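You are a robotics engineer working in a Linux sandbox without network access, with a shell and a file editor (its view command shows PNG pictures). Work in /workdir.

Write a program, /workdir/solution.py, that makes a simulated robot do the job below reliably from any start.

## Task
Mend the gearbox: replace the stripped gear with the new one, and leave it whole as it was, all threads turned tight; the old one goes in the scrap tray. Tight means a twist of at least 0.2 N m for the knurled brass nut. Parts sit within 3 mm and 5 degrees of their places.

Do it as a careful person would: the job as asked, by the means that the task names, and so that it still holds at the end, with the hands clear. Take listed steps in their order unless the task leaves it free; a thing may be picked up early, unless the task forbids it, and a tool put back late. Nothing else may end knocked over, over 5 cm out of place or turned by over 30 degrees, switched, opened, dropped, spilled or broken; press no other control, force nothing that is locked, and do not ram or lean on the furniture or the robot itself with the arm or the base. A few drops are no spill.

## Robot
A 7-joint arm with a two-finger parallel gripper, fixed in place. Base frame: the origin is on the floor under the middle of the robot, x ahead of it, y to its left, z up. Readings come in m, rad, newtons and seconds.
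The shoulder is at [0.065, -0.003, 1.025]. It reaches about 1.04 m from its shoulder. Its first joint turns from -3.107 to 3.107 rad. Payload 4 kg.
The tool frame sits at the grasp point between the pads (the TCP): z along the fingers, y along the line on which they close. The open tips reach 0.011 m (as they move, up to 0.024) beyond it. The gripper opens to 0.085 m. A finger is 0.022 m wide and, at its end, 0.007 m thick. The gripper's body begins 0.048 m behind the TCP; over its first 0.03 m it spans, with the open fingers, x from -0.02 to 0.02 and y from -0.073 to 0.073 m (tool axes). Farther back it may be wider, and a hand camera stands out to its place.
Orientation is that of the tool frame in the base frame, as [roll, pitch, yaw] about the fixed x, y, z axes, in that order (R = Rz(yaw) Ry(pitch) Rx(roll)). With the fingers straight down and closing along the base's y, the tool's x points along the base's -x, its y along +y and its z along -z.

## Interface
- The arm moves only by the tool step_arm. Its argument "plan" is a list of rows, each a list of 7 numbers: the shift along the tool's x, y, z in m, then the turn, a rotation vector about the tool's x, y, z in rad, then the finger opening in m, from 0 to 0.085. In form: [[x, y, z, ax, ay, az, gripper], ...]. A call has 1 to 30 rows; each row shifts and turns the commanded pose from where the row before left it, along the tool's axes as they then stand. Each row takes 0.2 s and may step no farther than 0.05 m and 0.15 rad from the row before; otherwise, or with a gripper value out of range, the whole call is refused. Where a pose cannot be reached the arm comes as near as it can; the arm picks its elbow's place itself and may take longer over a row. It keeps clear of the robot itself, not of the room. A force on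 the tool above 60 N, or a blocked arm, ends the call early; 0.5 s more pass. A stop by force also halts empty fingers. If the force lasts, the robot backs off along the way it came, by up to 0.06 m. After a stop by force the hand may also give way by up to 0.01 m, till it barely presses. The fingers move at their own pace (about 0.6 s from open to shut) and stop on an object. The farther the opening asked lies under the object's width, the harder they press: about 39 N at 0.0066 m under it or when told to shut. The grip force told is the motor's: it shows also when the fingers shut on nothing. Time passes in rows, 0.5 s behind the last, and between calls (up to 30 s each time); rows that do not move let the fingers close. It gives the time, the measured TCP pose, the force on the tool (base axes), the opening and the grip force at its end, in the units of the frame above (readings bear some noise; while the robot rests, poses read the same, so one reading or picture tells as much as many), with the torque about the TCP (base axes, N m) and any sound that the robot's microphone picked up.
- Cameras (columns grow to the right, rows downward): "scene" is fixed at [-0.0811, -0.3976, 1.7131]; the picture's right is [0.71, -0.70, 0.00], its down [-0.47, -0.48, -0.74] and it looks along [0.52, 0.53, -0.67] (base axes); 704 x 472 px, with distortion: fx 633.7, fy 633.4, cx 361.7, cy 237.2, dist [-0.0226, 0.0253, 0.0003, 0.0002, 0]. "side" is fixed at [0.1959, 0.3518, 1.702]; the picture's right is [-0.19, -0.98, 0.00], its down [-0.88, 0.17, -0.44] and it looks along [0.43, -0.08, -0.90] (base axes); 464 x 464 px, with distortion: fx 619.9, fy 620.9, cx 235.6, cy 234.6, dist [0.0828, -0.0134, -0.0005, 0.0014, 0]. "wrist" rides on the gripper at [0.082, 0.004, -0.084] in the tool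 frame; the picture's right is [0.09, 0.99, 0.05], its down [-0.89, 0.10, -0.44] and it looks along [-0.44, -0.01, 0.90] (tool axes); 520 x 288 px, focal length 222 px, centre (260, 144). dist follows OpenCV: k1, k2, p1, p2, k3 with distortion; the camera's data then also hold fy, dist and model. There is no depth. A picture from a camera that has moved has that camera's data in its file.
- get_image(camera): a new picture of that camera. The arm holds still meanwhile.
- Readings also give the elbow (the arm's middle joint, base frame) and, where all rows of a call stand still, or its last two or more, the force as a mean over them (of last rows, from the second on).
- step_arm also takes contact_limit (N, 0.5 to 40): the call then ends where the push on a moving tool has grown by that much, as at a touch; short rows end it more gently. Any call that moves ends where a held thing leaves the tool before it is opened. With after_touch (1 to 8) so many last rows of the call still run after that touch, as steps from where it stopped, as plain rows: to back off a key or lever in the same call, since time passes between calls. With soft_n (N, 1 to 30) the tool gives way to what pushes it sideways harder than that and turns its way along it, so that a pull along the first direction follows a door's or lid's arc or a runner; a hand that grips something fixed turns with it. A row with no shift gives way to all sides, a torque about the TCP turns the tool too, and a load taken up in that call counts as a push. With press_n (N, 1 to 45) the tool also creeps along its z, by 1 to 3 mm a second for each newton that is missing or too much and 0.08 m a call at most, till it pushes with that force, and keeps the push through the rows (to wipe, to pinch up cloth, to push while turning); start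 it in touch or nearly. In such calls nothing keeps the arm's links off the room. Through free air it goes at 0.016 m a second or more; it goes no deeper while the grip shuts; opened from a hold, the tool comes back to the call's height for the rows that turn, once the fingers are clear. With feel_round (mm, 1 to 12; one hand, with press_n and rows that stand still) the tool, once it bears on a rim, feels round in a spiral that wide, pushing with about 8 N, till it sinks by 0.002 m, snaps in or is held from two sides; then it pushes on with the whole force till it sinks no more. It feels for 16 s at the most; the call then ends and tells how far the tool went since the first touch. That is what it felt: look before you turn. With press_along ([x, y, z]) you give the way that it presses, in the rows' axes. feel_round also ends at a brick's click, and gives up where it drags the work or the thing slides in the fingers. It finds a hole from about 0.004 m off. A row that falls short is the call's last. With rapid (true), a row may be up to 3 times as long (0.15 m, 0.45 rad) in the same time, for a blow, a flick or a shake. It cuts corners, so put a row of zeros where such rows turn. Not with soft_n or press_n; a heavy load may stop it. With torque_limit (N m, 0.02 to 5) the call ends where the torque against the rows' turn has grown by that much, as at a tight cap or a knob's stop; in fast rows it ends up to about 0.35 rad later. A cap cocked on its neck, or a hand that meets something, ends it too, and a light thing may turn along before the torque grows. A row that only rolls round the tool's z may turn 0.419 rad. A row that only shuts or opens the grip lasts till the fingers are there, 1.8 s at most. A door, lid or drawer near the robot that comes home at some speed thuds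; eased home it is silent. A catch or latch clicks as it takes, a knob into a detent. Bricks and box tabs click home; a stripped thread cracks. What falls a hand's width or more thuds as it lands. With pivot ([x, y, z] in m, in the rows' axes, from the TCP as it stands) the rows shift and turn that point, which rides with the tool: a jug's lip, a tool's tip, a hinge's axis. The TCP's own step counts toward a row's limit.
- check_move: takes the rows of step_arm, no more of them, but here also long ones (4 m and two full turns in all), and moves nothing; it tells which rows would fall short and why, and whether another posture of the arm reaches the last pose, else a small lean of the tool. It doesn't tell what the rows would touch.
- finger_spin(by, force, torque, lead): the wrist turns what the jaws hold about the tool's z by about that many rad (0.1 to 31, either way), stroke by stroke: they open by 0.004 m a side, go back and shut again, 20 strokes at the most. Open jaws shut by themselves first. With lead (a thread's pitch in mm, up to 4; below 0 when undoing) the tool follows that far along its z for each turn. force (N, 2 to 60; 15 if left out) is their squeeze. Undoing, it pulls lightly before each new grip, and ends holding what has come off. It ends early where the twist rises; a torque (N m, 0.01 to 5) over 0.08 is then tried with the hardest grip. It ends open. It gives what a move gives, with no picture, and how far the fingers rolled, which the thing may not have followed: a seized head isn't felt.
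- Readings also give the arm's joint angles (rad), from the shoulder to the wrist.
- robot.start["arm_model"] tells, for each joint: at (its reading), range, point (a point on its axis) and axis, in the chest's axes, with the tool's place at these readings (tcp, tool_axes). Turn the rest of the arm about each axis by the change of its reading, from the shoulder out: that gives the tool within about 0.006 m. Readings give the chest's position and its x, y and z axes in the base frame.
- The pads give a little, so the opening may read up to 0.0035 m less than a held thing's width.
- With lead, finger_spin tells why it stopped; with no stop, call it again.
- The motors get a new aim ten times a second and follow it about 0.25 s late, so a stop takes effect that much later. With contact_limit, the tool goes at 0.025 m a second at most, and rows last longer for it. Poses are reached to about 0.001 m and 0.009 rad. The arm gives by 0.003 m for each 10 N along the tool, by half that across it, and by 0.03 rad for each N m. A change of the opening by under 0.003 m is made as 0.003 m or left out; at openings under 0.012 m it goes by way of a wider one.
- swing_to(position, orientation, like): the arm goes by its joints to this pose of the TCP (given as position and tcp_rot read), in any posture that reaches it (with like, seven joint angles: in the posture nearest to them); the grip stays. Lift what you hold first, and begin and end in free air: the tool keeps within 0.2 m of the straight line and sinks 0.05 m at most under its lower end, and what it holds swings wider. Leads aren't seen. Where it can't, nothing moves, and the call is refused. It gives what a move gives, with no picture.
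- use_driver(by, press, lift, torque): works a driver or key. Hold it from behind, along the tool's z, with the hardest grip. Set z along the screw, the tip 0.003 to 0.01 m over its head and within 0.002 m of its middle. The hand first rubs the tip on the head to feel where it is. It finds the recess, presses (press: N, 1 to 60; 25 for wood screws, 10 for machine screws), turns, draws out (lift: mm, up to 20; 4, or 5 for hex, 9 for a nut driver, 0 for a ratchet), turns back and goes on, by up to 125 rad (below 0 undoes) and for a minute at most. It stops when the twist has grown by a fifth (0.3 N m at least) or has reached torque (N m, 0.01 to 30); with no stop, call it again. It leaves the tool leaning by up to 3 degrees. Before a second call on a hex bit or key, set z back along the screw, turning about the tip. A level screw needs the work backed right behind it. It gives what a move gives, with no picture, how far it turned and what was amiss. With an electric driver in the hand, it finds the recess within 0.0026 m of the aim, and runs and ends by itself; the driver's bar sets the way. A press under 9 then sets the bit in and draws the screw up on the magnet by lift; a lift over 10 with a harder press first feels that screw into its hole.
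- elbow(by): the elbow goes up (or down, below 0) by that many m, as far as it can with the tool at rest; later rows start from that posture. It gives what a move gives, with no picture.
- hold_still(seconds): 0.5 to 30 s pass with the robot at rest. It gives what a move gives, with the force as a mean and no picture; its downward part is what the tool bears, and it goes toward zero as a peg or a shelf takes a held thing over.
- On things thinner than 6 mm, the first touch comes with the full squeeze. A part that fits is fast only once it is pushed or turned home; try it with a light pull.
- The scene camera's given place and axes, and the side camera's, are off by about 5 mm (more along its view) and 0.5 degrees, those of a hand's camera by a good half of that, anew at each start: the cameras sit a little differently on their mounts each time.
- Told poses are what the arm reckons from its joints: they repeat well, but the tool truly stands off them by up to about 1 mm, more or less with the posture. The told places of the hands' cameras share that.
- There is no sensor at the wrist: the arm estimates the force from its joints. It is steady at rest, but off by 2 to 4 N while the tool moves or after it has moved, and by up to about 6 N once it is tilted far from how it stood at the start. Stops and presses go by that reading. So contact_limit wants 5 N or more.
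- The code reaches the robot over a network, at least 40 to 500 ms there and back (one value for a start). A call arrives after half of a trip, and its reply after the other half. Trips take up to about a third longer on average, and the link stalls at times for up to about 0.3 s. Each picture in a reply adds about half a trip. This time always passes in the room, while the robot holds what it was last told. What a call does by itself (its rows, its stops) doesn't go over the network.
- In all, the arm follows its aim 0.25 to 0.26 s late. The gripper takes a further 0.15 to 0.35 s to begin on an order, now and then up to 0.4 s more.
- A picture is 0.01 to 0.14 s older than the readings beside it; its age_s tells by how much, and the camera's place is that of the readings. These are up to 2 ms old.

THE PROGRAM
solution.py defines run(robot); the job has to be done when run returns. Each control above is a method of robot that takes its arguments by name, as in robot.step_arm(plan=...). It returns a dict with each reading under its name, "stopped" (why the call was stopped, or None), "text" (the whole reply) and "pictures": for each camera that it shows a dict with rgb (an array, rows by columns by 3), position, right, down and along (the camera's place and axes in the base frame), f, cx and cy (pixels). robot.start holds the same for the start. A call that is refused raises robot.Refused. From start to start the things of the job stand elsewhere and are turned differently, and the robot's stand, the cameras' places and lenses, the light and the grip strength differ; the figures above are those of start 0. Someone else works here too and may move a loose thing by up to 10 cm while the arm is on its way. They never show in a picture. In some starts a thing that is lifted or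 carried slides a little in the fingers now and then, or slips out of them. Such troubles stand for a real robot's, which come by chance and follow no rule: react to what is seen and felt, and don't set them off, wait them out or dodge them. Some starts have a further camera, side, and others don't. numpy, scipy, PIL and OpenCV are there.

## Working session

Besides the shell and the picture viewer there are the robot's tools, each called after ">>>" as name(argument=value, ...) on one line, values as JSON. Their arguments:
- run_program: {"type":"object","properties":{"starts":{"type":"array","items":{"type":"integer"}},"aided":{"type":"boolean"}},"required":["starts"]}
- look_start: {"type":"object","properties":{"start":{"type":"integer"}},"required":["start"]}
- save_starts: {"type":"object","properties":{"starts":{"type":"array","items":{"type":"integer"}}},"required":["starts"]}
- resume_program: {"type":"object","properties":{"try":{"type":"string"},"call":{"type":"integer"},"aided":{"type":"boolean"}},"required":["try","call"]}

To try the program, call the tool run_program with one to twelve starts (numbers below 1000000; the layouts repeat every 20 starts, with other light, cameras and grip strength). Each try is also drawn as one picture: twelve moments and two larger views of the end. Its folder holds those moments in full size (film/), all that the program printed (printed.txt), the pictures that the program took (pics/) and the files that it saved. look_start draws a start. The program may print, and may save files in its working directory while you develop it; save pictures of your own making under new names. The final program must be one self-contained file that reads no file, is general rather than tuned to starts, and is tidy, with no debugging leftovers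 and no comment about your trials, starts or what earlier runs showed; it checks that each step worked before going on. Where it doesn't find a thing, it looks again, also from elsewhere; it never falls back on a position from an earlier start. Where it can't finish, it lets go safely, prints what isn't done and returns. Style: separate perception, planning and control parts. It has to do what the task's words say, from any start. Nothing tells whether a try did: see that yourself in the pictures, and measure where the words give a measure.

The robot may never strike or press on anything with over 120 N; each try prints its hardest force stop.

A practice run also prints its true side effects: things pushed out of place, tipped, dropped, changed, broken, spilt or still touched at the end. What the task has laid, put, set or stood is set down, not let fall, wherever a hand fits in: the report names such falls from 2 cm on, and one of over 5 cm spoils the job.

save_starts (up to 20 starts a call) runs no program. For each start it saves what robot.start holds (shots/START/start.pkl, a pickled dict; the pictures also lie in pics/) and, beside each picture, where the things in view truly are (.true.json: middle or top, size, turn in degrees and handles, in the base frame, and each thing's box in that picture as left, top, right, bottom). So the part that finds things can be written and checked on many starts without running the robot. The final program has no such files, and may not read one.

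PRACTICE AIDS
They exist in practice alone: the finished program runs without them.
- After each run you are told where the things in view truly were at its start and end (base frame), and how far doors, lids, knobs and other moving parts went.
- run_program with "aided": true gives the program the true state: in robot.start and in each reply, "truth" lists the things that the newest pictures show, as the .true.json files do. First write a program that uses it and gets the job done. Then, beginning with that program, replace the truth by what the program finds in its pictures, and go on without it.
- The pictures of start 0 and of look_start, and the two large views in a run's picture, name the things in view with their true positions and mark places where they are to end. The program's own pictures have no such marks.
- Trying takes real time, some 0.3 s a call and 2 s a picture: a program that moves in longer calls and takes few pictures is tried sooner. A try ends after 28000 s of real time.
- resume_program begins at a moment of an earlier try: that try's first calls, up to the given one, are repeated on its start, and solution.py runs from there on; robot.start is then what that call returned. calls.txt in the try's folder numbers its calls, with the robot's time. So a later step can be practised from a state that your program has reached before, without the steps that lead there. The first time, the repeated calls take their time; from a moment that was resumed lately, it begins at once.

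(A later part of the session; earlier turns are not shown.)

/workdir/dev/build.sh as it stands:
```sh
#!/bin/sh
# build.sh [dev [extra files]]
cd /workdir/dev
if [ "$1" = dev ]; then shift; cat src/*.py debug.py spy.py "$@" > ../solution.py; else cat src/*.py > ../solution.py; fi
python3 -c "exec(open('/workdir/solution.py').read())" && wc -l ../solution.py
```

>>> run_program(starts=[10,11,12,13,14,15,16,17,18,19], aided=false)

```text
start 10: the program ran to its end; ended at 818 s after 339 calls; force stops 0; side effects: none; picture: runs/025_start10/film.png
truly, at the start (base frame, m): output gear middle [0.526, 0.217, 0.772], turned -93.0 degrees; new gear middle [0.406, 0.239, 0.741], turned 83.0 degrees; bearing bridge middle [0.528, 0.265, 0.787], turned -93.0 degrees; knurled brass nut middle [0.528, 0.258, 0.8], turned 169.0 degrees; stripped gear middle [0.528, 0.258, 0.772], turned -93.0 degrees; scrap tray top [0.555, 0.07, 0.735], turned -107.0 degrees; scrap tray middle [0.555, 0.07, 0.742], turned -107.0 degrees
truly, at the end (base frame, m): output gear middle [0.526, 0.217, 0.772], turned -93.0 degrees; new gear middle [0.528, 0.258, 0.772], turned 87.0 degrees; bearing bridge middle [0.529, 0.265, 0.787], turned -93.0 degrees; knurled brass nut middle [0.528, 0.258, 0.799], turned 155.0 degrees; stripped gear middle [0.555, 0.068, 0.745], turned -93.0 degrees; scrap tray top [0.555, 0.07, 0.735], turned -107.0 degrees; square pillar middle [0.563, -0.085, 0.798], turned -104.0 degrees; scrap tray middle [0.555, 0.07, 0.742], turned -107.0 degrees; red lamp middle [0.445, -0.107, 0.744], turned -105.0 degrees; pillar stand middle [0.563, -0.085, 0.741], turned -104.0 degrees; knurled nut middle [0.353, -0.11, 0.739], turned -131.0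 degrees; leaflet middle [0.852, 0.133, 0.873], turned -101.0 degrees
Trying again: the bearing bridge has slid in the fingers.
Trying again: the brass nut seems to have been moved.
Trying again: the brass nut has to be gripped anew, squarely.
Done: the gearbox is mended and the stripped gear lies in the tray.

start 11: the program ran to its end; ended at 660 s after 264 calls; force stops 0; side effects: none; picture: runs/025_start11/film.png
truly, at the start (base frame, m): output gear middle [0.496, 0.148, 0.782], turned -84.0 degrees; new gear middle [0.395, 0.03, 0.751], turned 160.0 degrees; bearing bridge middle [0.491, 0.199, 0.798], turned -84.0 degrees; knurled brass nut middle [0.492, 0.191, 0.811], turned 71.0 degrees; stripped gear middle [0.492, 0.191, 0.782], turned -84.0 degrees; scrap tray top [0.564, 0.009, 0.744], turned -164.0 degrees; square pillar middle [0.541, -0.173, 0.807], turned -62.0 degrees; red lamp middle [0.49, -0.227, 0.753], turned -59.0 degrees; knurled nut middle [0.389, -0.204, 0.748], turned -138.0 degrees; pillar stand middle [0.541, -0.173, 0.75], turned -62.0 degrees; crossbar middle [0.42, -0.402, 0.75], turned -92.0 degrees; gate foot middle [0.582, -0.384, 0.757], turned -70.0 degrees; lap clock middle [0.695, -0.394, 0.763], turned -80.0 degrees; clock stand middle [0.695, -0.394, 0.747], turned -80.0 degrees; scrap tray middle [0.564, 0.009, 0.751], turned -164.0 degrees; black detector middle [0.533, -0.559, 0.753], turned -63.0 degrees
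truly, at the end (base frame, m): output gear middle [0.496, 0.148, 0.782], turned -84.0 degrees; new gear middle [0.492, 0.191, 0.782], turned 156.0 degrees; bearing bridge middle [0.491, 0.199, 0.798], turned -84.0 degrees; knurled brass nut middle [0.492, 0.191, 0.81], turned -145.0 degrees; stripped gear middle [0.566, 0.008, 0.754], turned -84.0 degrees; scrap tray top [0.564, 0.009, 0.744], turned -164.0 degrees; square pillar middle [0.541, -0.173, 0.807], turned -62.0 degrees; scrap tray middle [0.564, 0.009, 0.751], turned -164.0 degrees; pillar stand middle [0.541, -0.173, 0.75], turned -62.0 degrees; red lamp middle [0.49, -0.227, 0.753], turned -59.0 degrees; knurled nut middle [0.389, -0.204, 0.748], turned -138.0 degrees; leaflet middle [0.81, 0.143, 0.877], turned -72.0 degrees
Done: the gearbox is mended and the stripped gear lies in the tray.

start 12: the program ran to its end; ended at 664 s after 266 calls; force stops 0; side effects: none; picture: runs/025_start12/film.png
truly, at the start (base frame, m): output gear middle [0.606, 0.21, 0.79], turned -84.0 degrees; new gear middle [0.519, 0.098, 0.759], turned 8.0 degrees; bearing bridge middle [0.601, 0.258, 0.805], turned -84.0 degrees; knurled brass nut middle [0.602, 0.251, 0.817], turned -84.0 degrees; stripped gear middle [0.602, 0.251, 0.79], turned -84.0 degrees; scrap tray top [0.738, 0.032, 0.753], turned -98.0 degrees
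truly, at the end (base frame, m): output gear middle [0.606, 0.21, 0.79], turned -84.0 degrees; new gear middle [0.602, 0.251, 0.79], turned 6.0 degrees; bearing bridge middle [0.602, 0.259, 0.805], turned -85.0 degrees; knurled brass nut middle [0.602, 0.251, 0.817], turned -65.0 degrees; stripped gear middle [0.738, 0.031, 0.763], turned -84.0 degrees; scrap tray top [0.738, 0.032, 0.753], turned -98.0 degrees; square pillar middle [0.746, -0.143, 0.816], turned -135.0 degrees; scrap tray middle [0.738, 0.032, 0.76], turned -98.0 degrees; red lamp middle [0.576, -0.099, 0.761], turned -79.0 degrees; pillar stand middle [0.746, -0.143, 0.759], turned -135.0 degrees; knurled nut middle [0.479, -0.132, 0.757], turned -46.0 degrees; leaflet middle [0.939, 0.202, 0.889], turned -90.0 degrees; lap clock middle [0.815, -0.271, 0.773], turned -102.0 degrees; gate foot middle [0.699, -0.307, 0.768], turned -73.0 degrees; clock stand middle [0.815, -0.271, 0.756], turned -102.0 degrees
Done: the gearbox is mended and the stripped gear lies in the tray.

start 13: the program ran to its end; ended at 811 s after 264 calls; force stops 0; side effects: none; picture: runs/025_start13/film.png
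truly, at the start (base frame, m): output gear middle [0.573, 0.177, 0.788], turned -85.0 degrees; new gear middle [0.465, -0.067, 0.758], turned -119.0 degrees; bearing bridge middle [0.569, 0.225, 0.804], turned -85.0 degrees; knurled brass nut middle [0.57, 0.218, 0.815], turned -85.0 degrees; stripped gear middle [0.57, 0.218, 0.788], turned -85.0 degrees; scrap tray top [0.618, 0.024, 0.752], turned -18.0 degrees; knurled nut middle [0.514, -0.126, 0.755], turned -83.0 degrees; square pillar middle [0.663, -0.111, 0.815], turned -111.0 degrees; red lamp middle [0.583, -0.218, 0.759], turned -129.0 degrees; crossbar middle [0.523, -0.327, 0.757], turned -89.0 degrees; pillar stand middle [0.663, -0.111, 0.758], turned -111.0 degrees; scrap tray middle [0.618, 0.024, 0.758], turned -18.0 degrees
truly, at the end (base frame, m): output gear middle [0.573, 0.177, 0.788], turned -85.0 degrees; new gear middle [0.57, 0.218, 0.788], turned -115.0 degrees; bearing bridge middle [0.57, 0.225, 0.804], turned -86.0 degrees; knurled brass nut middle [0.57, 0.218, 0.815], turned -48.0 degrees; stripped gear middle [0.62, 0.022, 0.761], turned -85.0 degrees; scrap tray top [0.619, 0.024, 0.752], turned -18.0 degrees; square pillar middle [0.663, -0.111, 0.815], turned -111.0 degrees; scrap tray middle [0.619, 0.024, 0.758], turned -18.0 degrees; knurled nut middle [0.514, -0.126, 0.755], turned -83.0 degrees; pillar stand middle [0.663, -0.111, 0.758], turned -111.0 degrees; red lamp middle [0.583, -0.218, 0.759], turned -129.0 degrees; leaflet middle [0.846, 0.127, 0.872], turned -91.0 degrees
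Done: the gearbox is mended and the stripped gear lies in the tray.

start 14: the program ran to its end; ended at 745 s after 282 calls; force stops 0; side effects: none; picture: runs/025_start14/film.png
truly, at the start (base frame, m): output gear middle [0.597, 0.06, 0.776], turned -94.0 degrees; new gear middle [0.437, -0.044, 0.745], turned 50.0 degrees; bearing bridge middle [0.601, 0.109, 0.792], turned -94.0 degrees; knurled brass nut middle [0.6, 0.102, 0.805], turned -125.0 degrees; stripped gear middle [0.6, 0.102, 0.776], turned -94.0 degrees; scrap tray top [0.672, -0.075, 0.739], turned 75.0 degrees; scrap tray middle [0.672, -0.075, 0.745], turned 75.0 degrees; square pillar middle [0.655, -0.252, 0.802], turned -54.0 degrees; red lamp middle [0.573, -0.245, 0.747], turned -99.0 degrees
truly, at the end (base frame, m): output gear middle [0.597, 0.06, 0.776], turned -94.0 degrees; new gear middle [0.6, 0.101, 0.776], turned 56.0 degrees; bearing bridge middle [0.601, 0.109, 0.792], turned -94.0 degrees; knurled brass nut middle [0.6, 0.102, 0.803], turned 8.0 degrees; stripped gear middle [0.67, -0.075, 0.749], turned -94.0 degrees; scrap tray top [0.672, -0.075, 0.739], turned 75.0 degrees; square pillar middle [0.655, -0.252, 0.802], turned -54.0 degrees; scrap tray middle [0.672, -0.075, 0.745], turned 75.0 degrees; red lamp middle [0.573, -0.245, 0.747], turned -99.0 degrees; pillar stand middle [0.655, -0.252, 0.745], turned -54.0 degrees; knurled nut middle [0.463, -0.326, 0.742], turned -78.0 degrees; leaflet middle [0.941, -0.004, 0.867], turned -91.0 degrees
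Trying again: the brass nut seems to have been moved.
Done: the gearbox is mended and the stripped gear lies in the tray.

start 15: the program ran to its end; ended at 729 s after 263 calls; force stops 0; side effects: none; picture: runs/025_start15/film.png
truly, at the start (base frame, m): output gear middle [0.656, 0.095, 0.776], turned -92.0 degrees; new gear middle [0.529, 0.043, 0.746], turned 38.0 degrees; bearing bridge middle [0.658, 0.143, 0.791], turned -92.0 degrees; knurled brass nut middle [0.658, 0.135, 0.804], turned 9.0 degrees; stripped gear middle [0.658, 0.135, 0.776], turned -92.0 degrees; scrap tray top [0.594, -0.078, 0.74], turned -30.0 degrees
truly, at the end (base frame, m): output gear middle [0.656, 0.095, 0.776], turned -92.0 degrees; new gear middle [0.658, 0.135, 0.776], turned 73.0 degrees; bearing bridge middle [0.658, 0.142, 0.791], turned -92.0 degrees; knurled brass nut middle [0.658, 0.135, 0.803], turned 157.0 degrees; stripped gear middle [0.595, -0.077, 0.75], turned -92.0 degrees; scrap tray top [0.594, -0.078, 0.74], turned -30.0 degrees; scrap tray middle [0.594, -0.078, 0.746], turned -30.0 degrees; knurled nut middle [0.493, -0.237, 0.744], turned -77.0 degrees; square pillar middle [0.744, -0.223, 0.803], turned -118.0 degrees; red lamp middle [0.601, -0.282, 0.747], turned -46.0 degrees; pillar stand middle [0.744, -0.223, 0.746], turned -118.0 degrees; crossbar middle [0.53, -0.418, 0.747], turned -100.0 degrees
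Done: the gearbox is mended and the stripped gear lies in the tray.

start 16: the program ran to its end; ended at 640 s after 266 calls; force stops 0; side effects: gd nut on the floor; picture: runs/025_start16/film.png
truly, at the start (base frame, m): output gear middle [0.552, 0.331, 0.792], turned -84.0 degrees; new gear middle [0.468, 0.231, 0.76], turned -71.0 degrees; bearing bridge middle [0.546, 0.382, 0.808], turned -84.0 degrees; knurled brass nut middle [0.547, 0.374, 0.82], turned -84.0 degrees; stripped gear middle [0.547, 0.374, 0.792], turned -84.0 degrees; scrap tray top [0.668, 0.257, 0.753], turned -63.0 degrees
truly, at the end (base frame, m): output gear middle [0.552, 0.331, 0.792], turned -84.0 degrees; new gear middle [0.468, 0.231, 0.76], turned -71.0 degrees; bearing bridge middle [0.546, 0.382, 0.808], turned -84.0 degrees; knurled brass nut middle [0.001, 0.569, 0.017], turned 69.0 degrees; stripped gear middle [0.547, 0.375, 0.792], turned -82.0 degrees; scrap tray top [0.668, 0.257, 0.753], turned -63.0 degrees; scrap tray middle [0.668, 0.257, 0.76], turned -63.0 degrees; leaflet middle [0.858, 0.457, 0.888], turned -81.0 degrees
Trying again: the brass nut is not between the pads.
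Stopped, as the brass nut is nowhere to be seen. Not done: take off the nut and the bridge; put the stripped gear in the tray; fit the new gear; put the bridge back; screw the nut tight; see that the stripped gear is still in the tray.

start 17: the program ran to its end; ended at 804 s after 327 calls; force stops 0; side effects: none; picture: runs/025_start17/film.png
truly, at the start (base frame, m): output gear middle [0.526, 0.226, 0.779], turned -87.0 degrees; new gear middle [0.488, 0.086, 0.746], turned -47.0 degrees; bearing bridge middle [0.523, 0.277, 0.795], turned -87.0 degrees; knurled brass nut middle [0.524, 0.269, 0.807], turned 47.0 degrees; stripped gear middle [0.524, 0.269, 0.779], turned -87.0 degrees; scrap tray top [0.425, 0.233, 0.74], turned 26.0 degrees; red lamp middle [0.504, -0.052, 0.749], turned -58.0 degrees; square pillar middle [0.566, -0.127, 0.803], turned -108.0 degrees; leaflet middle [0.699, 0.164, 0.862], turned -93.0 degrees; knurled nut middle [0.481, -0.106, 0.744], turned -36.0 degrees; scrap tray middle [0.425, 0.233, 0.747], turned 26.0 degrees; pillar stand middle [0.566, -0.127, 0.746], turned -108.0 degrees
truly, at the end (base frame, m): output gear middle [0.526, 0.226, 0.779], turned -87.0 degrees; new gear middle [0.524, 0.269, 0.779], turned -42.0 degrees; bearing bridge middle [0.524, 0.277, 0.795], turned -87.0 degrees; knurled brass nut middle [0.524, 0.269, 0.807], turned -169.0 degrees; stripped gear middle [0.426, 0.234, 0.75], turned -87.0 degrees; scrap tray top [0.425, 0.233, 0.74], turned 26.0 degrees; scrap tray middle [0.425, 0.233, 0.747], turned 26.0 degrees; leaflet middle [0.699, 0.164, 0.862], turned -93.0 degrees; red lamp middle [0.504, -0.052, 0.749], turned -58.0 degrees
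Trying again: the brass nut seems to have been moved.
Trying again: the brass nut has to be gripped anew, squarely.
Done: the gearbox is mended and the stripped gear lies in the tray.

start 18: the program ran to its end; ended at 818 s after 266 calls; force stops 0; side effects: none; picture: runs/025_start18/film.png
truly, at the start (base frame, m): output gear middle [0.507, 0.295, 0.773], turned -87.0 degrees; new gear middle [0.396, 0.361, 0.742], turned 75.0 degrees; bearing bridge middle [0.504, 0.344, 0.788], turned -87.0 degrees; knurled brass nut middle [0.505, 0.337, 0.8], turned 69.0 degrees; stripped gear middle [0.505, 0.337, 0.773], turned -87.0 degrees; scrap tray top [0.472, 0.049, 0.736], turned 163.0 degrees; square pillar middle [0.601, -0.066, 0.799], turned -91.0 degrees; red lamp middle [0.501, -0.072, 0.743], turned -80.0 degrees; knurled nut middle [0.401, -0.043, 0.739], turned -132.0 degrees; crossbar middle [0.435, -0.221, 0.741], turned -86.0 degrees; pillar stand middle [0.601, -0.066, 0.742], turned -91.0 degrees; scrap tray middle [0.472, 0.049, 0.742], turned 163.0 degrees; gate foot middle [0.565, -0.249, 0.749], turned -110.0 degrees; lap clock middle [0.684, -0.215, 0.757], turned -125.0 degrees; clock stand middle [0.684, -0.215, 0.739], turned -125.0 degrees
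truly, at the end (base frame, m): output gear middle [0.507, 0.295, 0.773], turned -87.0 degrees; new gear middle [0.505, 0.336, 0.773], turned 76.0 degrees; bearing bridge middle [0.504, 0.344, 0.788], turned -87.0 degrees; knurled brass nut middle [0.505, 0.337, 0.8], turned -172.0 degrees; stripped gear middle [0.472, 0.048, 0.746], turned -87.0 degrees; scrap tray top [0.472, 0.049, 0.736], turned 163.0 degrees; knurled nut middle [0.401, -0.043, 0.739], turned -132.0 degrees; scrap tray middle [0.472, 0.049, 0.742], turned 163.0 degrees; red lamp middle [0.501, -0.072, 0.743], turned -80.0 degrees; square pillar middle [0.601, -0.066, 0.799], turned -91.0 degrees; pillar stand middle [0.601, -0.066, 0.742], turned -91.0 degrees; crossbar middle [0.435, -0.221, 0.741], turned -86.0 degrees
Done: the gearbox is mended and the stripped gear lies in the tray.

start 19: the program ran to its end; ended at 882 s after 271 calls; force stops 0; side effects: none; picture: runs/025_start19/film.png
truly, at the start (base frame, m): output gear middle [0.618, 0.107, 0.779], turned -90.0 degrees; new gear middle [0.53, 0.218, 0.747], turned -133.0 degrees; bearing bridge middle [0.618, 0.157, 0.795], turned -90.0 degrees; knurled brass nut middle [0.618, 0.149, 0.806], turned -90.0 degrees; stripped gear middle [0.618, 0.149, 0.779], turned -90.0 degrees; scrap tray top [0.729, 0.048, 0.741], turned 122.0 degrees; knurled nut middle [0.538, -0.167, 0.744], turned -39.0 degrees; red lamp middle [0.537, -0.265, 0.748], turned -108.0 degrees; square pillar middle [0.703, -0.202, 0.804], turned -41.0 degrees
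truly, at the end (base frame, m): output gear middle [0.618, 0.107, 0.779], turned -90.0 degrees; new gear middle [0.618, 0.149, 0.779], turned -134.0 degrees; bearing bridge middle [0.618, 0.157, 0.795], turned -89.0 degrees; knurled brass nut middle [0.618, 0.149, 0.807], turned -117.0 degrees; stripped gear middle [0.729, 0.049, 0.751], turned -60.0 degrees; scrap tray top [0.729, 0.048, 0.741], turned 122.0 degrees; scrap tray middle [0.729, 0.048, 0.747], turned 122.0 degrees; square pillar middle [0.703, -0.202, 0.804], turned -41.0 degrees; leaflet middle [0.93, 0.173, 0.868], turned -90.0 degrees; knurled nut middle [0.538, -0.167, 0.744], turned -39.0 degrees; pillar stand middle [0.703, -0.202, 0.747], turned -41.0 degrees
Done: the gearbox is mended and the stripped gear lies in the tray.
```

View /workdir/runs/025_start16/film.png

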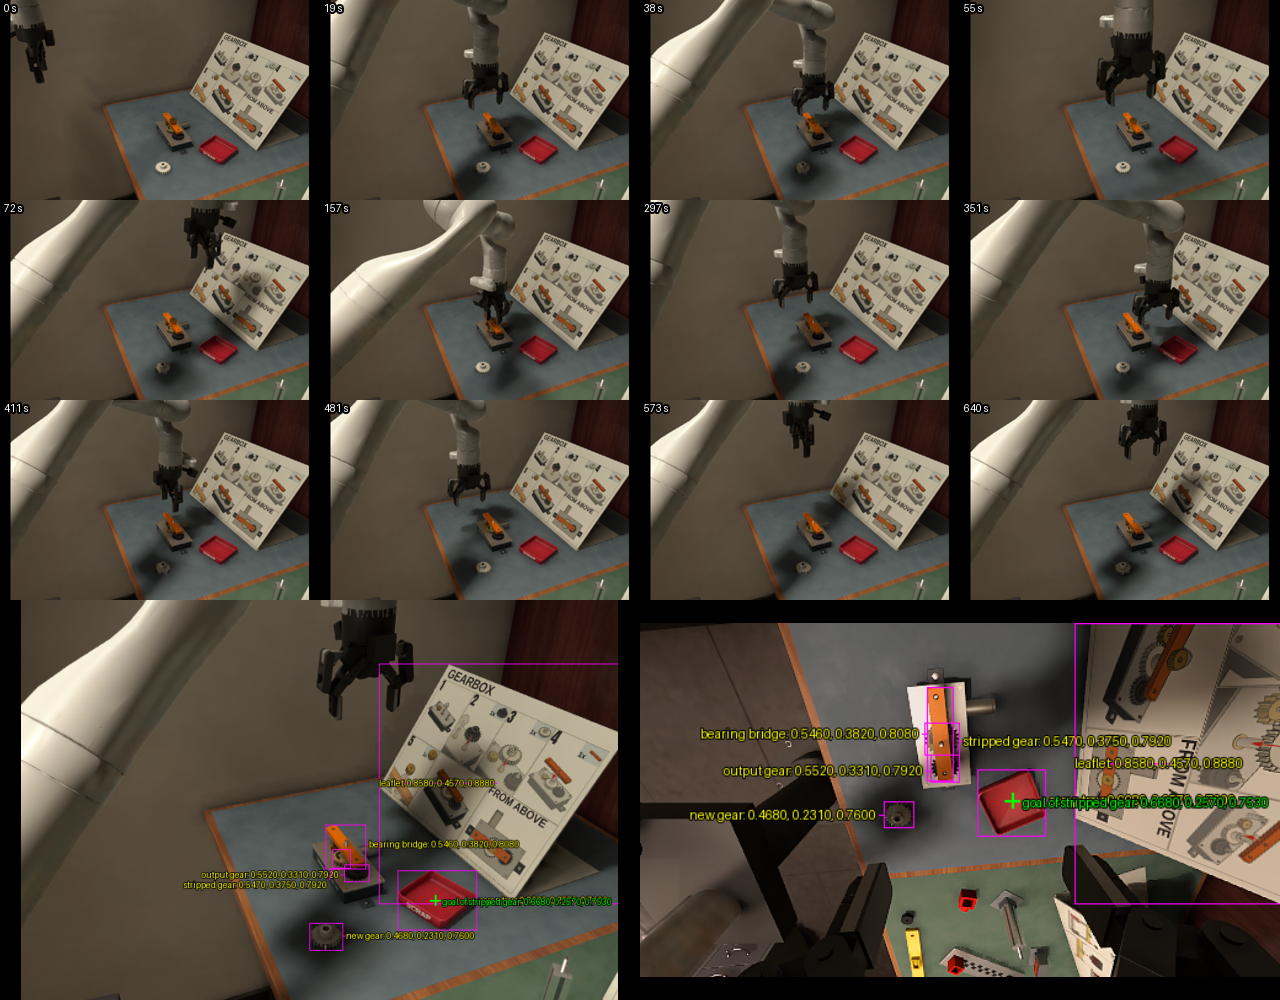

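View /workdir/runs/025_start10/film.png

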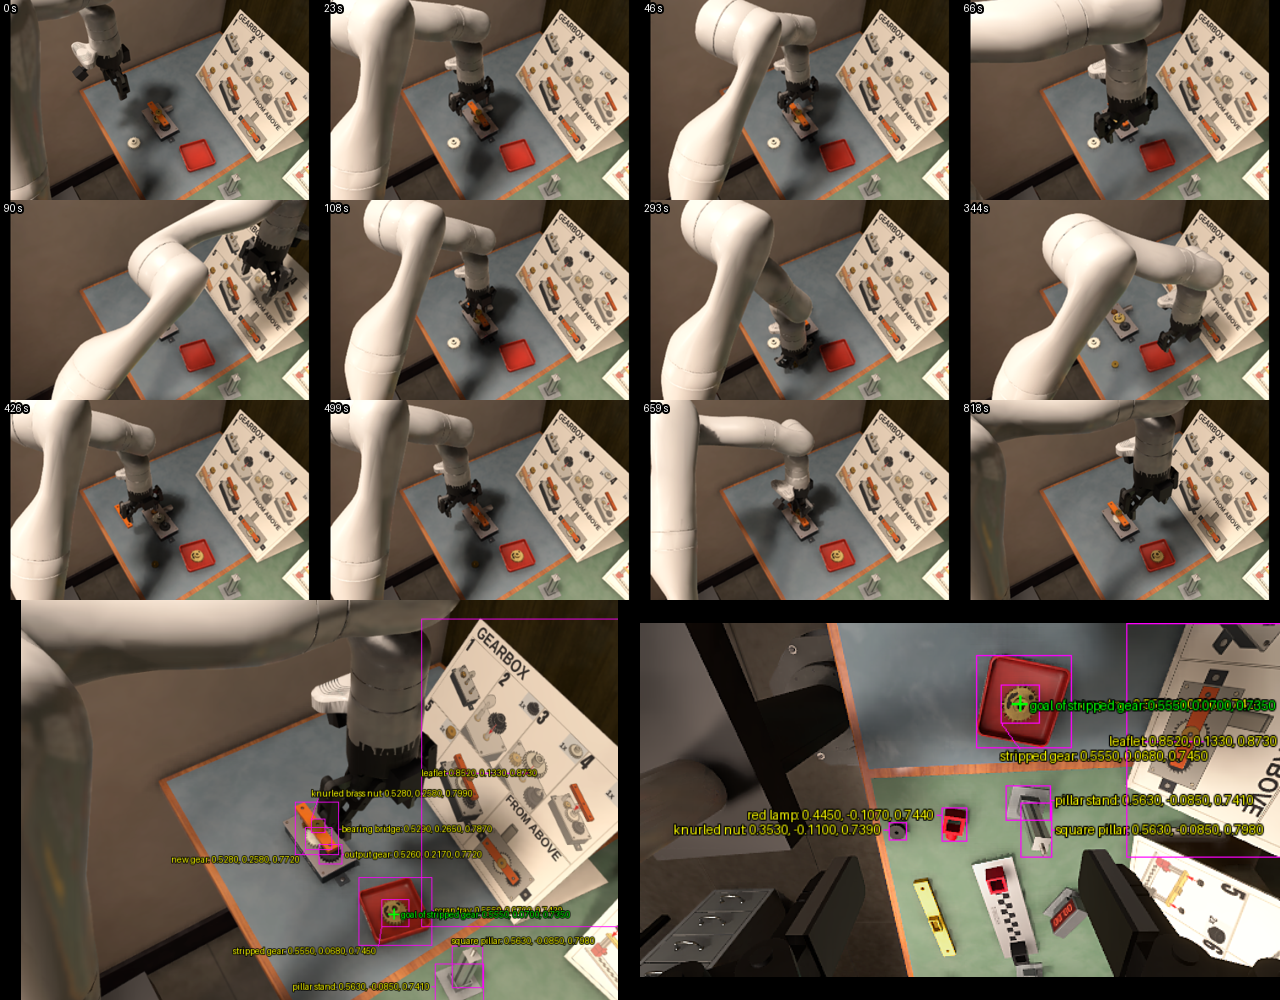

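```bash
cd /workdir && cp solution.py dev/solution_025.py && cp -r dev/src dev/src_025; ls runs/025_start16 runs/025_start16/film; ls runs/025_start16/pics | wc -l; sed -n 50,90p runs/025_start16/calls.txt | cut -c1-260
```

```text
runs/025_start16:
calls.txt
film
film.png
pics
printed.txt
solution.py

runs/025_start16/film:
00_0s.png
01_19s.png
02_38s.png
03_55s.png
04_72s.png
05_157s.png
06_297s.png
07_351s.png
08_411s.png
09_481s.png
10_573s.png
11_640s.png
146
50 65.8 s step_arm
51 67.5 s swing_to
52 67.6 s get_image
53 69.0 s step_arm
54 69.7 s swing_to
55 69.8 s get_image
56 71.9 s step_arm
57 73.4 s swing_to
58 73.5 s get_image
59 75.1 s step_arm
60 75.8 s swing_to
61 75.9 s get_image
62 80.0 s step_arm
63 81.8 s step_arm
64 82.9 s swing_to
65 84.7 s step_arm
66 85.8 s swing_to
67 88.2 s step_arm
68 156.8 s finger_spin
69 228.2 s finger_spin
70 281.1 s finger_spin
71 282.4 s step_arm
72 285.9 s step_arm
73 287.1 s elbow
74 287.9 s step_arm
75 289.2 s step_arm
76 290.2 s step_arm
77 291.5 s step_arm
78 293.1 s step_arm
79 294.1 s step_arm
80 295.1 s swing_to
81 295.2 s get_image
82 296.6 s step_arm
83 297.4 s swing_to
84 297.4 s get_image
85 298.8 s step_arm
86 299.6 s swing_to
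87 299.6 s get_image
88 312.6 s step_arm
89 313.4 s swing_to
90 313.4 s get_image
```

```bash
cd /workdir && dev/build.sh dev && cat dev/debug.py | head -80; cat dev/x_drop.py
```

```text
1909 ../solution.py


import pickle as _pickle, sys as _sys, time as _time
class _Log:
    def __init__(s, robot):
        s.r=robot; s.start=robot.start; s.Refused=robot.Refused; s.n=0; s.k=0; s.last=robot.start; s.f=open('log.txt','w'); s.tag=None
        _pickle.dump(robot.start,open('start.pkl','wb'))
    def note(s,*a):
        print('  #',*a,file=s.f); s.f.flush()
    def __getattr__(s,name):
        def call(**kw):
            if s.k>900: raise SystemExit("call cap")
            try: o=getattr(s.r,name)(**kw)
            except s.Refused as e:
                s.k+=1; print(s.k,name,'REFUSED',e,file=s.f); s.f.flush(); raise
            s.k+=1
            fr=_sys._getframe(1); st=[]
            while fr and fr.f_code.co_name not in('run',): st+=[fr.f_code.co_name]*(fr.f_code.co_name not in('picture','spy','move','_dmove')); fr=fr.f_back
            if name=='get_image':
                tag=s.tag or (st[0] if st else 'x'); s.tag=None
                d=dict(o,reading={k:v for k,v in s.last.items() if k not in('pictures','truth')},stack=st,call=s.k)
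                d['pictures']={c:dict(p,rgb=None,png=cv2.imencode('.png',p['rgb'])[1]) for c,p in o['pictures'].items()}
                _pickle.dump(d,open(f'p{s.n:03d}_{tag}.pkl','wb'))
                tr=' '.join(f"{t['name'].split()[0]}{t['centre']}y{t['yaw']:.0f}t{t['tilt']}" for t in o.get('truth') or [] if 'centre' in t and t['name'] in('new gear','bearing bridge','knurled brass nut','stripped gear') and np.linalg.norm(np.array(t['centre'])-s.last['position'])<0.06)
                print(s.k,'PIC',s.n,tag,kw['camera'],tr,file=s.f); s.n+=1
            elif 'position' in o:
                s.last=o
                ex={k:v for k,v in o.items() if k not in ('stopped','text','time_s','position','tcp_rot','wrist_force','moment','gripper_width','grip_force','joint angles','elbow','chest position','chest axes','truth','pictures','arm_model','mean force') and not k.startswith('joints allow') and not k.startswith('stopped')}
                stop=(o['stopped'] or '').replace("the force on the tool changed by as much as was asked; the commanded pose now lies on the row's line, as far along as the tool got",'TOUCH')
                print(s.k,o['time_s'],name if name!='step_arm' else '','<'.join(st[1:3]),{k:(round(v,3) if isinstance(v,float) else v) for k,v in kw.items() if k not in('plan','position','orientation','like')} or '',o['position'],o['tcp_rot'],'F',o['wrist_force'],'M',o['moment'][2],'w',o['gripper_width'],o['grip_force'],ex or '',stop,('q',o['joint angles']) if abs(o['joint angles'][2])>0.3 else '',file=s.f)
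            s.f.flush()
            return o
        return call
_run=run
def run(robot):
    global LOG
    LOG=_Log(robot); t=_time.time(); c=_time.process_time()
    _run(LOG)
    print('real %.0f cpu %.0f'%(_time.time()-t,_time.process_time()-c))

_move=Arm.move
def _dmove(self,goal,*a,**k):
    if not hasattr(self,'rng'):
        self.rng=np.random.default_rng(int(abs(np.sum(self.robot.start['pictures']['wrist']['rgb'],dtype=np.int64)))); self.drops=0
    st=[]; fr=_sys._getframe(1)
    while fr: st.append(fr.f_code.co_name); fr=fr.f_back
    far=np.linalg.norm(goal.origin-self.aim.origin)>0.02
    p=0 if self.grasp is None or not far or self.drops>=3 or self.grasp.slant>0.3 else 0.33 if st[0]=='cross' else 0.12 if st[0] in('rise','travel') else 0
    if self.rng.random()<p:
        self.drops+=1; u=self.rng.random()
        if st[0]=='cross': u=u**2 if 'thread_on' not in st else 1-u**2
        way=self.aim.way_to(goal,0.002,0.02); _move(self,way[int(u*len(way))],*a,**k)
        LOG.note('FORCED DROP',self.grasp.part.name,st[:4])
        self._call(self.robot.step_arm,plan=[[0,0,0,0,0,0,round(self.width+0.012,4)]])
        self._call(self.robot.step_arm,plan=[[0,0,0,0,0,0,round(self.opening,4)]])
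        self._check_grasp()
    return _move(self,goal,*a,**k)
Arm.move=_dmove
```

>>> run_program(starts=[16,10,17], aided=true)

```text
start 16: the program ran to its end; ended at 643 s after 269 calls; force stops 0; side effects: none; picture: runs/026_start16/film.png
truly, at the start (base frame, m): output gear middle [0.552, 0.331, 0.792], turned -84.0 degrees; new gear middle [0.468, 0.231, 0.76], turned -71.0 degrees; bearing bridge middle [0.546, 0.382, 0.808], turned -84.0 degrees; knurled brass nut middle [0.547, 0.374, 0.82], turned -84.0 degrees; stripped gear middle [0.547, 0.374, 0.792], turned -84.0 degrees; scrap tray top [0.668, 0.257, 0.753], turned -63.0 degrees
truly, at the end (base frame, m): output gear middle [0.551, 0.331, 0.792], turned -84.0 degrees; new gear middle [0.547, 0.374, 0.792], turned -70.0 degrees; bearing bridge middle [0.547, 0.382, 0.808], turned -84.0 degrees; knurled brass nut middle [0.547, 0.374, 0.82], turned -82.0 degrees; stripped gear middle [0.667, 0.257, 0.763], turned -84.0 degrees; scrap tray top [0.668, 0.257, 0.753], turned -63.0 degrees; scrap tray middle [0.668, 0.257, 0.76], turned -63.0 degrees; square pillar middle [0.689, 0.002, 0.816], turned -124.0 degrees; red lamp middle [0.598, 0.017, 0.761], turned -100.0 degrees; leaflet middle [0.858, 0.457, 0.888], turned -81.0 degrees; pillar stand middle [0.689, 0.002, 0.759], turned -124.0 degrees; knurled nut middle [0.467, -0.035, 0.757], turned -135.0 degrees
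Done: the gearbox is mended and the stripped gear lies in the tray.
real 407 cpu 16

start 10: the program ran to its end; ended at 859 s after 326 calls; force stops 0; side effects: none; picture: runs/026_start10/film.png
truly, at the start (base frame, m): output gear middle [0.526, 0.217, 0.772], turned -93.0 degrees; new gear middle [0.406, 0.239, 0.741], turned 83.0 degrees; bearing bridge middle [0.528, 0.265, 0.787], turned -93.0 degrees; knurled brass nut middle [0.528, 0.258, 0.8], turned 169.0 degrees; stripped gear middle [0.528, 0.258, 0.772], turned -93.0 degrees; scrap tray top [0.555, 0.07, 0.735], turned -107.0 degrees; scrap tray middle [0.555, 0.07, 0.742], turned -107.0 degrees
truly, at the end (base frame, m): output gear middle [0.526, 0.217, 0.772], turned -93.0 degrees; new gear middle [0.528, 0.258, 0.772], turned 87.0 degrees; bearing bridge middle [0.528, 0.265, 0.787], turned -93.0 degrees; knurled brass nut middle [0.528, 0.258, 0.799], turned -38.0 degrees; stripped gear middle [0.555, 0.07, 0.745], turned -99.0 degrees; scrap tray top [0.555, 0.07, 0.735], turned -107.0 degrees; square pillar middle [0.563, -0.085, 0.798], turned -104.0 degrees; scrap tray middle [0.555, 0.07, 0.742], turned -107.0 degrees; red lamp middle [0.445, -0.107, 0.744], turned -105.0 degrees; pillar stand middle [0.563, -0.085, 0.741], turned -104.0 degrees; knurled nut middle [0.353, -0.11, 0.739], turned -131.0 degrees; leaflet middle [0.852, 0.133, 0.873], turned -101.0 degrees
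Trying again: the brass nut is not between the pads.
Trying again: the bearing bridge is not between the pads.
Trying again: the brass nut has to be gripped anew, squarely.
Done: the gearbox is mended and the stripped gear lies in the tray.
real 534 cpu 63

start 17: the program ran to its end; ended at 850 s after 322 calls; force stops 0; side effects: none; picture: runs/026_start17/film.png
truly, at the start (base frame, m): output gear middle [0.526, 0.226, 0.779], turned -87.0 degrees; new gear middle [0.488, 0.086, 0.746], turned -47.0 degrees; bearing bridge middle [0.523, 0.277, 0.795], turned -87.0 degrees; knurled brass nut middle [0.524, 0.269, 0.807], turned 47.0 degrees; stripped gear middle [0.524, 0.269, 0.779], turned -87.0 degrees; scrap tray top [0.425, 0.233, 0.74], turned 26.0 degrees; red lamp middle [0.504, -0.052, 0.749], turned -58.0 degrees; square pillar middle [0.566, -0.127, 0.803], turned -108.0 degrees; leaflet middle [0.699, 0.164, 0.862], turned -93.0 degrees; knurled nut middle [0.481, -0.106, 0.744], turned -36.0 degrees; scrap tray middle [0.425, 0.233, 0.747], turned 26.0 degrees; pillar stand middle [0.566, -0.127, 0.746], turned -108.0 degrees
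truly, at the end (base frame, m): output gear middle [0.526, 0.226, 0.779], turned -87.0 degrees; new gear middle [0.524, 0.269, 0.779], turned -42.0 degrees; bearing bridge middle [0.524, 0.277, 0.795], turned -87.0 degrees; knurled brass nut middle [0.524, 0.269, 0.807], turned -138.0 degrees; stripped gear middle [0.426, 0.235, 0.75], turned -87.0 degrees; scrap tray top [0.425, 0.233, 0.74], turned 26.0 degrees; scrap tray middle [0.425, 0.233, 0.747], turned 26.0 degrees; leaflet middle [0.699, 0.164, 0.862], turned -93.0 degrees; red lamp middle [0.504, -0.052, 0.749], turned -58.0 degrees
Trying again: the bearing bridge seems to have been moved.
Done: the gearbox is mended and the stripped gear lies in the tray.
real 537 cpu 58
```

```bash
cd /workdir && sed -n '/^70 /,/^84 /p' runs/026_start16/log.txt | cut -c1-250; echo; grep -n -B6 -A8 'left the tool' runs/026_start10/log.txt | cut -c1-330; echo; grep -h 'left the tool' runs/*/log.txt | cut -c1-300 | wc -l
```

```text
70 280.8 finger_spin _spin<unscrew {'by': -31.0, 'force': 40, 'lead': -1.0} [0.5476, 0.3743, 0.8497] [3.136, -0.002, -2.513] F [0.8, -0.1, -3.5] M 0.15 w 0.0252 38.8 {'fingers rolled': -9.425, 'strokes': 4} it has come off its thread and is still hel
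71 282.1  feel_to<_unwind {'contact_limit': 25} [0.5473, 0.3743, 0.8599] [3.134, -0.004, -2.513] F [0.6, -0.6, -2.9] M 0.05 w 0.0252 39.1   ('q', [0.346, 1.007, -0.754, 1.065, 0.639, 1.288, 2.754])
72 285.8  _unwind<unscrew  [0.5471, 0.3745, 0.8602] [3.135, -0.004, 1.719] F [0.7, -2.3, -0.8] M 0.26 w 0.0252 38.5   ('q', [0.517, 0.902, -0.305, 1.093, 0.258, 1.175, 0.909])
73 287.0 elbow _unwind<unscrew {'by': 0.2} [0.5474, 0.3745, 0.8596] [3.135, -0.004, 1.721] F [-0.6, -2.0, -1.2] M 0.15 w 0.0252 38.6 {'out of reach, approached as far as the arm can': 'row 1'}  
74 287.7  set_fingers<close_on  [0.5475, 0.3744, 0.8596] [3.135, -0.004, 1.721] F [-0.6, -2.0, -1.2] M 0.16 w 0.0252 38.9   
75 288.9  feel_to<lift_free {'contact_limit': 25} [0.5472, 0.3744, 0.868] [3.135, -0.004, 1.721] F [1.7, -2.2, -2.7] M -0.01 w 0.0252 39.2   
  # parking  [425.6 382.0 775.8 y96 t180] 0.1s
76 290.3  cross<travel  [0.4253, 0.3822, 0.8612] [3.14, 0.003, 1.67] F [1.6, -0.7, -0.1] M 0.08 w 0.0252 39.0   
77 291.4 swing_to swing<cross  [0.4256, 0.3822, 0.8601] [-3.14, 0.002, 1.67] F [1.2, -0.7, -1.1] M 0.19 w 0.0252 38.0   
78 292.7  travel<park  [0.4258, 0.3822, 0.7918] [-3.142, 0.002, 1.67] F [-0.1, -1.0, -1.5] M 0.16 w 0.0252 38.5   
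79 295.5  lower_to<park {'contact_limit': 6} [0.4256, 0.3822, 0.7762] [-3.14, 0.004, 1.67] F [0.7, -1.9, -0.4] M 0.29 w 0.0252 38.8  stopped in row 11: TOUCH 
80 296.6  set_fingers<let_go  [0.4256, 0.3822, 0.7762] [-3.14, 0.004, 1.67] F [0.8, -1.7, -0.5] M 0.3 w 0.0389 0.0   
81 298.0  let_go<release  [0.4247, 0.3821, 0.8013] [-3.14, 0.004, 1.67] F [1.6, -1.3, -3.6] M -0.12 w 0.0389 0.1   
82 298.8  rise<travel  [0.4259, 0.3825, 0.8158] [-3.14, 0.004, 1.67] F [1.9, -1.3, -2.9] M 0.03 w 0.0389 0.1   
83 300.3  set_fingers<travel  [0.4257, 0.3821, 0.816] [-3.142, 0.002, 1.67] F [1.8, -0.4, -2.1] M 0.12 w 0.0851 0.0   
84 301.2  cross<travel  [0.4566, 0.3284, 0.8404] [-3.14, 0.0, 1.67] F [1.5, -1.5, -2.1] M 0.11 w 0.0851 0.1   

78-72 280.7  feel_to<_unwind {'contact_limit': 25} [0.5268, 0.2583, 0.839] [3.134, 0.014, -2.319] F [1.6, -0.2, 1.3] M 0.01 w 0.0232 54.7   ('q', [0.016, 0.939, -0.927, 1.471, 0.789, 1.119, 2.876])
79-73 284.6  _unwind<unscrew  [0.527, 0.2581, 0.8397] [3.131, 0.016, 1.791] F [1.9, -1.7, 1.9] M -0.07 w 0.0232 54.5   ('q', [0.288, 0.771, -0.391, 1.477, 0.354, 0.958, 1.009])
80-74 286.0 elbow _unwind<unscrew {'by': 0.2} [0.5269, 0.2581, 0.8394] [3.131, 0.015, 1.794] F [0.6, -1.1, 1.8] M -0.02 w 0.0232 53.9 {'out of reach, approached as far as the arm can': 'row 1'}  
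81-75 287.0  set_fingers<close_on  [0.5269, 0.258, 0.8393] [3.131, 0.015, 1.794] F [0.7, -1.1, 1.8] M -0.02 w 0.0232 54.5   
82-76 288.4  feel_to<lift_free {'contact_limit': 25} [0.5263, 0.2577, 0.8474] [3.131, 0.015, 1.794] F [1.0, -0.7, -1.1] M -0.16 w 0.0232 54.9   
83-  # parking  [418.7 104.3 756.9 y117 t180] 0.1s
84:77 290.1  cross<travel  [0.44, 0.1373, 0.84] [3.136, -0.004, 1.984] F [1.0, -2.6, 1.3] M 0.0 w 0.0056 0.0  stopped in row 5: the held thing left the tool; the commanded pose is now the measured one ('q', [0.099, 0.536, -0.335, 1.943, 0.257, 0.7, 1.396])
85-  # PRINT Trying again: the brass nut is not between the pads.
86-78 291.2  set_fingers<let_go  [0.4397, 0.1371, 0.84] [3.136, -0.005, 1.986] F [2.0, -0.8, 1.7] M 0.05 w 0.0381 0.1   ('q', [0.099, 0.536, -0.337, 1.943, 0.257, 0.7, 1.398])
87-79 292.8  let_go<release  [0.4402, 0.1368, 0.8657] [3.136, -0.005, 1.986] F [1.4, -1.9, -0.3] M -0.12 w 0.0381 0.0   ('q', [0.079, 0.489, -0.36, 1.913, 0.232, 0.775, 1.421])
88-80 294.8  set_fingers<travel  [0.4401, 0.1368, 0.8653] [3.136, -0.005, 1.986] F [1.3, -1.9, -0.3] M -0.12 w 0.0853 0.1   ('q', [0.079, 0.489, -0.36, 1.913, 0.232, 0.775, 1.421])
89-81 296.4  cross<travel  [0.4644, 0.0852, 0.8205] [-3.135, 0.0, 1.519] F [3.1, -0.4, 2.1] M -0.12 w 0.0853 0.0   
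90-82 297.8 swing_to swing<cross  [0.4654, 0.0857, 0.821] [-3.138, 0.002, 1.522] F [1.8, -2.2, 2.5] M -0.07 w 0.0853 0.0   
91-83 PIC 16 look_at wrist 
92-84 299.6  cross<travel  [0.3767, 0.1373, 0.8211] [3.136, 0.0, 1.515] F [0.7, -1.6, 1.1] M -0.14 w 0.0853 0.1   
--
227-192 455.3  feel_to<take {'contact_limit': 6} [0.4326, 0.3642, 0.7561] [3.142, 0.002, 1.517] F [1.5, -0.3, 2.3] M -0.09 w 0.0347 0.1   
228-193 456.7  set_fingers<close_on  [0.4326, 0.3642, 0.7564] [3.142, 0.002, 1.517] F [1.5, -0.2, 2.7] M -0.09 w 0.0205 48.4   
229-194 PIC 40 shift_of_load wrist bearing[0.433, 0.363, 0.736]y-93t0
230-  # shift_in_hand bearing bridge  -0.0001 0.0s
231-195 458.5  feel_to<lift_free {'contact_limit': 25} [0.433, 0.3646, 0.7645] [3.142, 0.002, 1.517] F [1.2, -2.2, 0.1] M -0.02 w 0.0205 48.7   
232-  # seating  [527.6 265.9 806.2 y87 t180] 0.0s
233:196 460.0  rise<travel  [0.4328, 0.3644, 0.8373] [3.142, 0.002, 1.517] F [1.3, -1.7, 1.6] M -0.01 w 0.0109 0.0  stopped in row 3: the held thing left the tool; the commanded pose is now the measured one 
234-  # PRINT Trying again: the bearing bridge is not between the pads.
235-197 461.6  set_fingers<let_go  [0.4329, 0.3644, 0.8373] [3.142, 0.002, 1.517] F [1.3, -1.7, 1.5] M 0.0 w 0.0347 0.0   
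236-198 463.2  let_go<release  [0.4325, 0.3641, 0.863] [3.142, 0.002, 1.517] F [3.8, -0.4, 1.2] M 0.02 w 0.0347 0.1   
237-199 465.0  set_fingers<travel  [0.4325, 0.364, 0.8625] [3.142, 0.002, 1.517] F [3.8, -0.4, 1.2] M 0.02 w 0.0849 0.0   
238-200 466.6  cross<travel  [0.457, 0.3125, 0.8155] [-3.14, 0.002, 1.517] F [1.5, -2.3, 2.0] M -0.04 w 0.0849 0.2   
239-201 467.6 swing_to swing<cross  [0.4574, 0.3127, 0.8162] [3.142, 0.002, 1.517] F [1.3, -1.3, 2.5] M -0.05 w 0.0849 0.0   
240-202 PIC 41 look_at wrist 
241-203 469.4  cross<travel  [0.3704, 0.3641, 0.8161] [3.14, 0.004, 1.517] F [2.5, -1.5, 1.0] M 0.06 w 0.0849 0.1   

32
```

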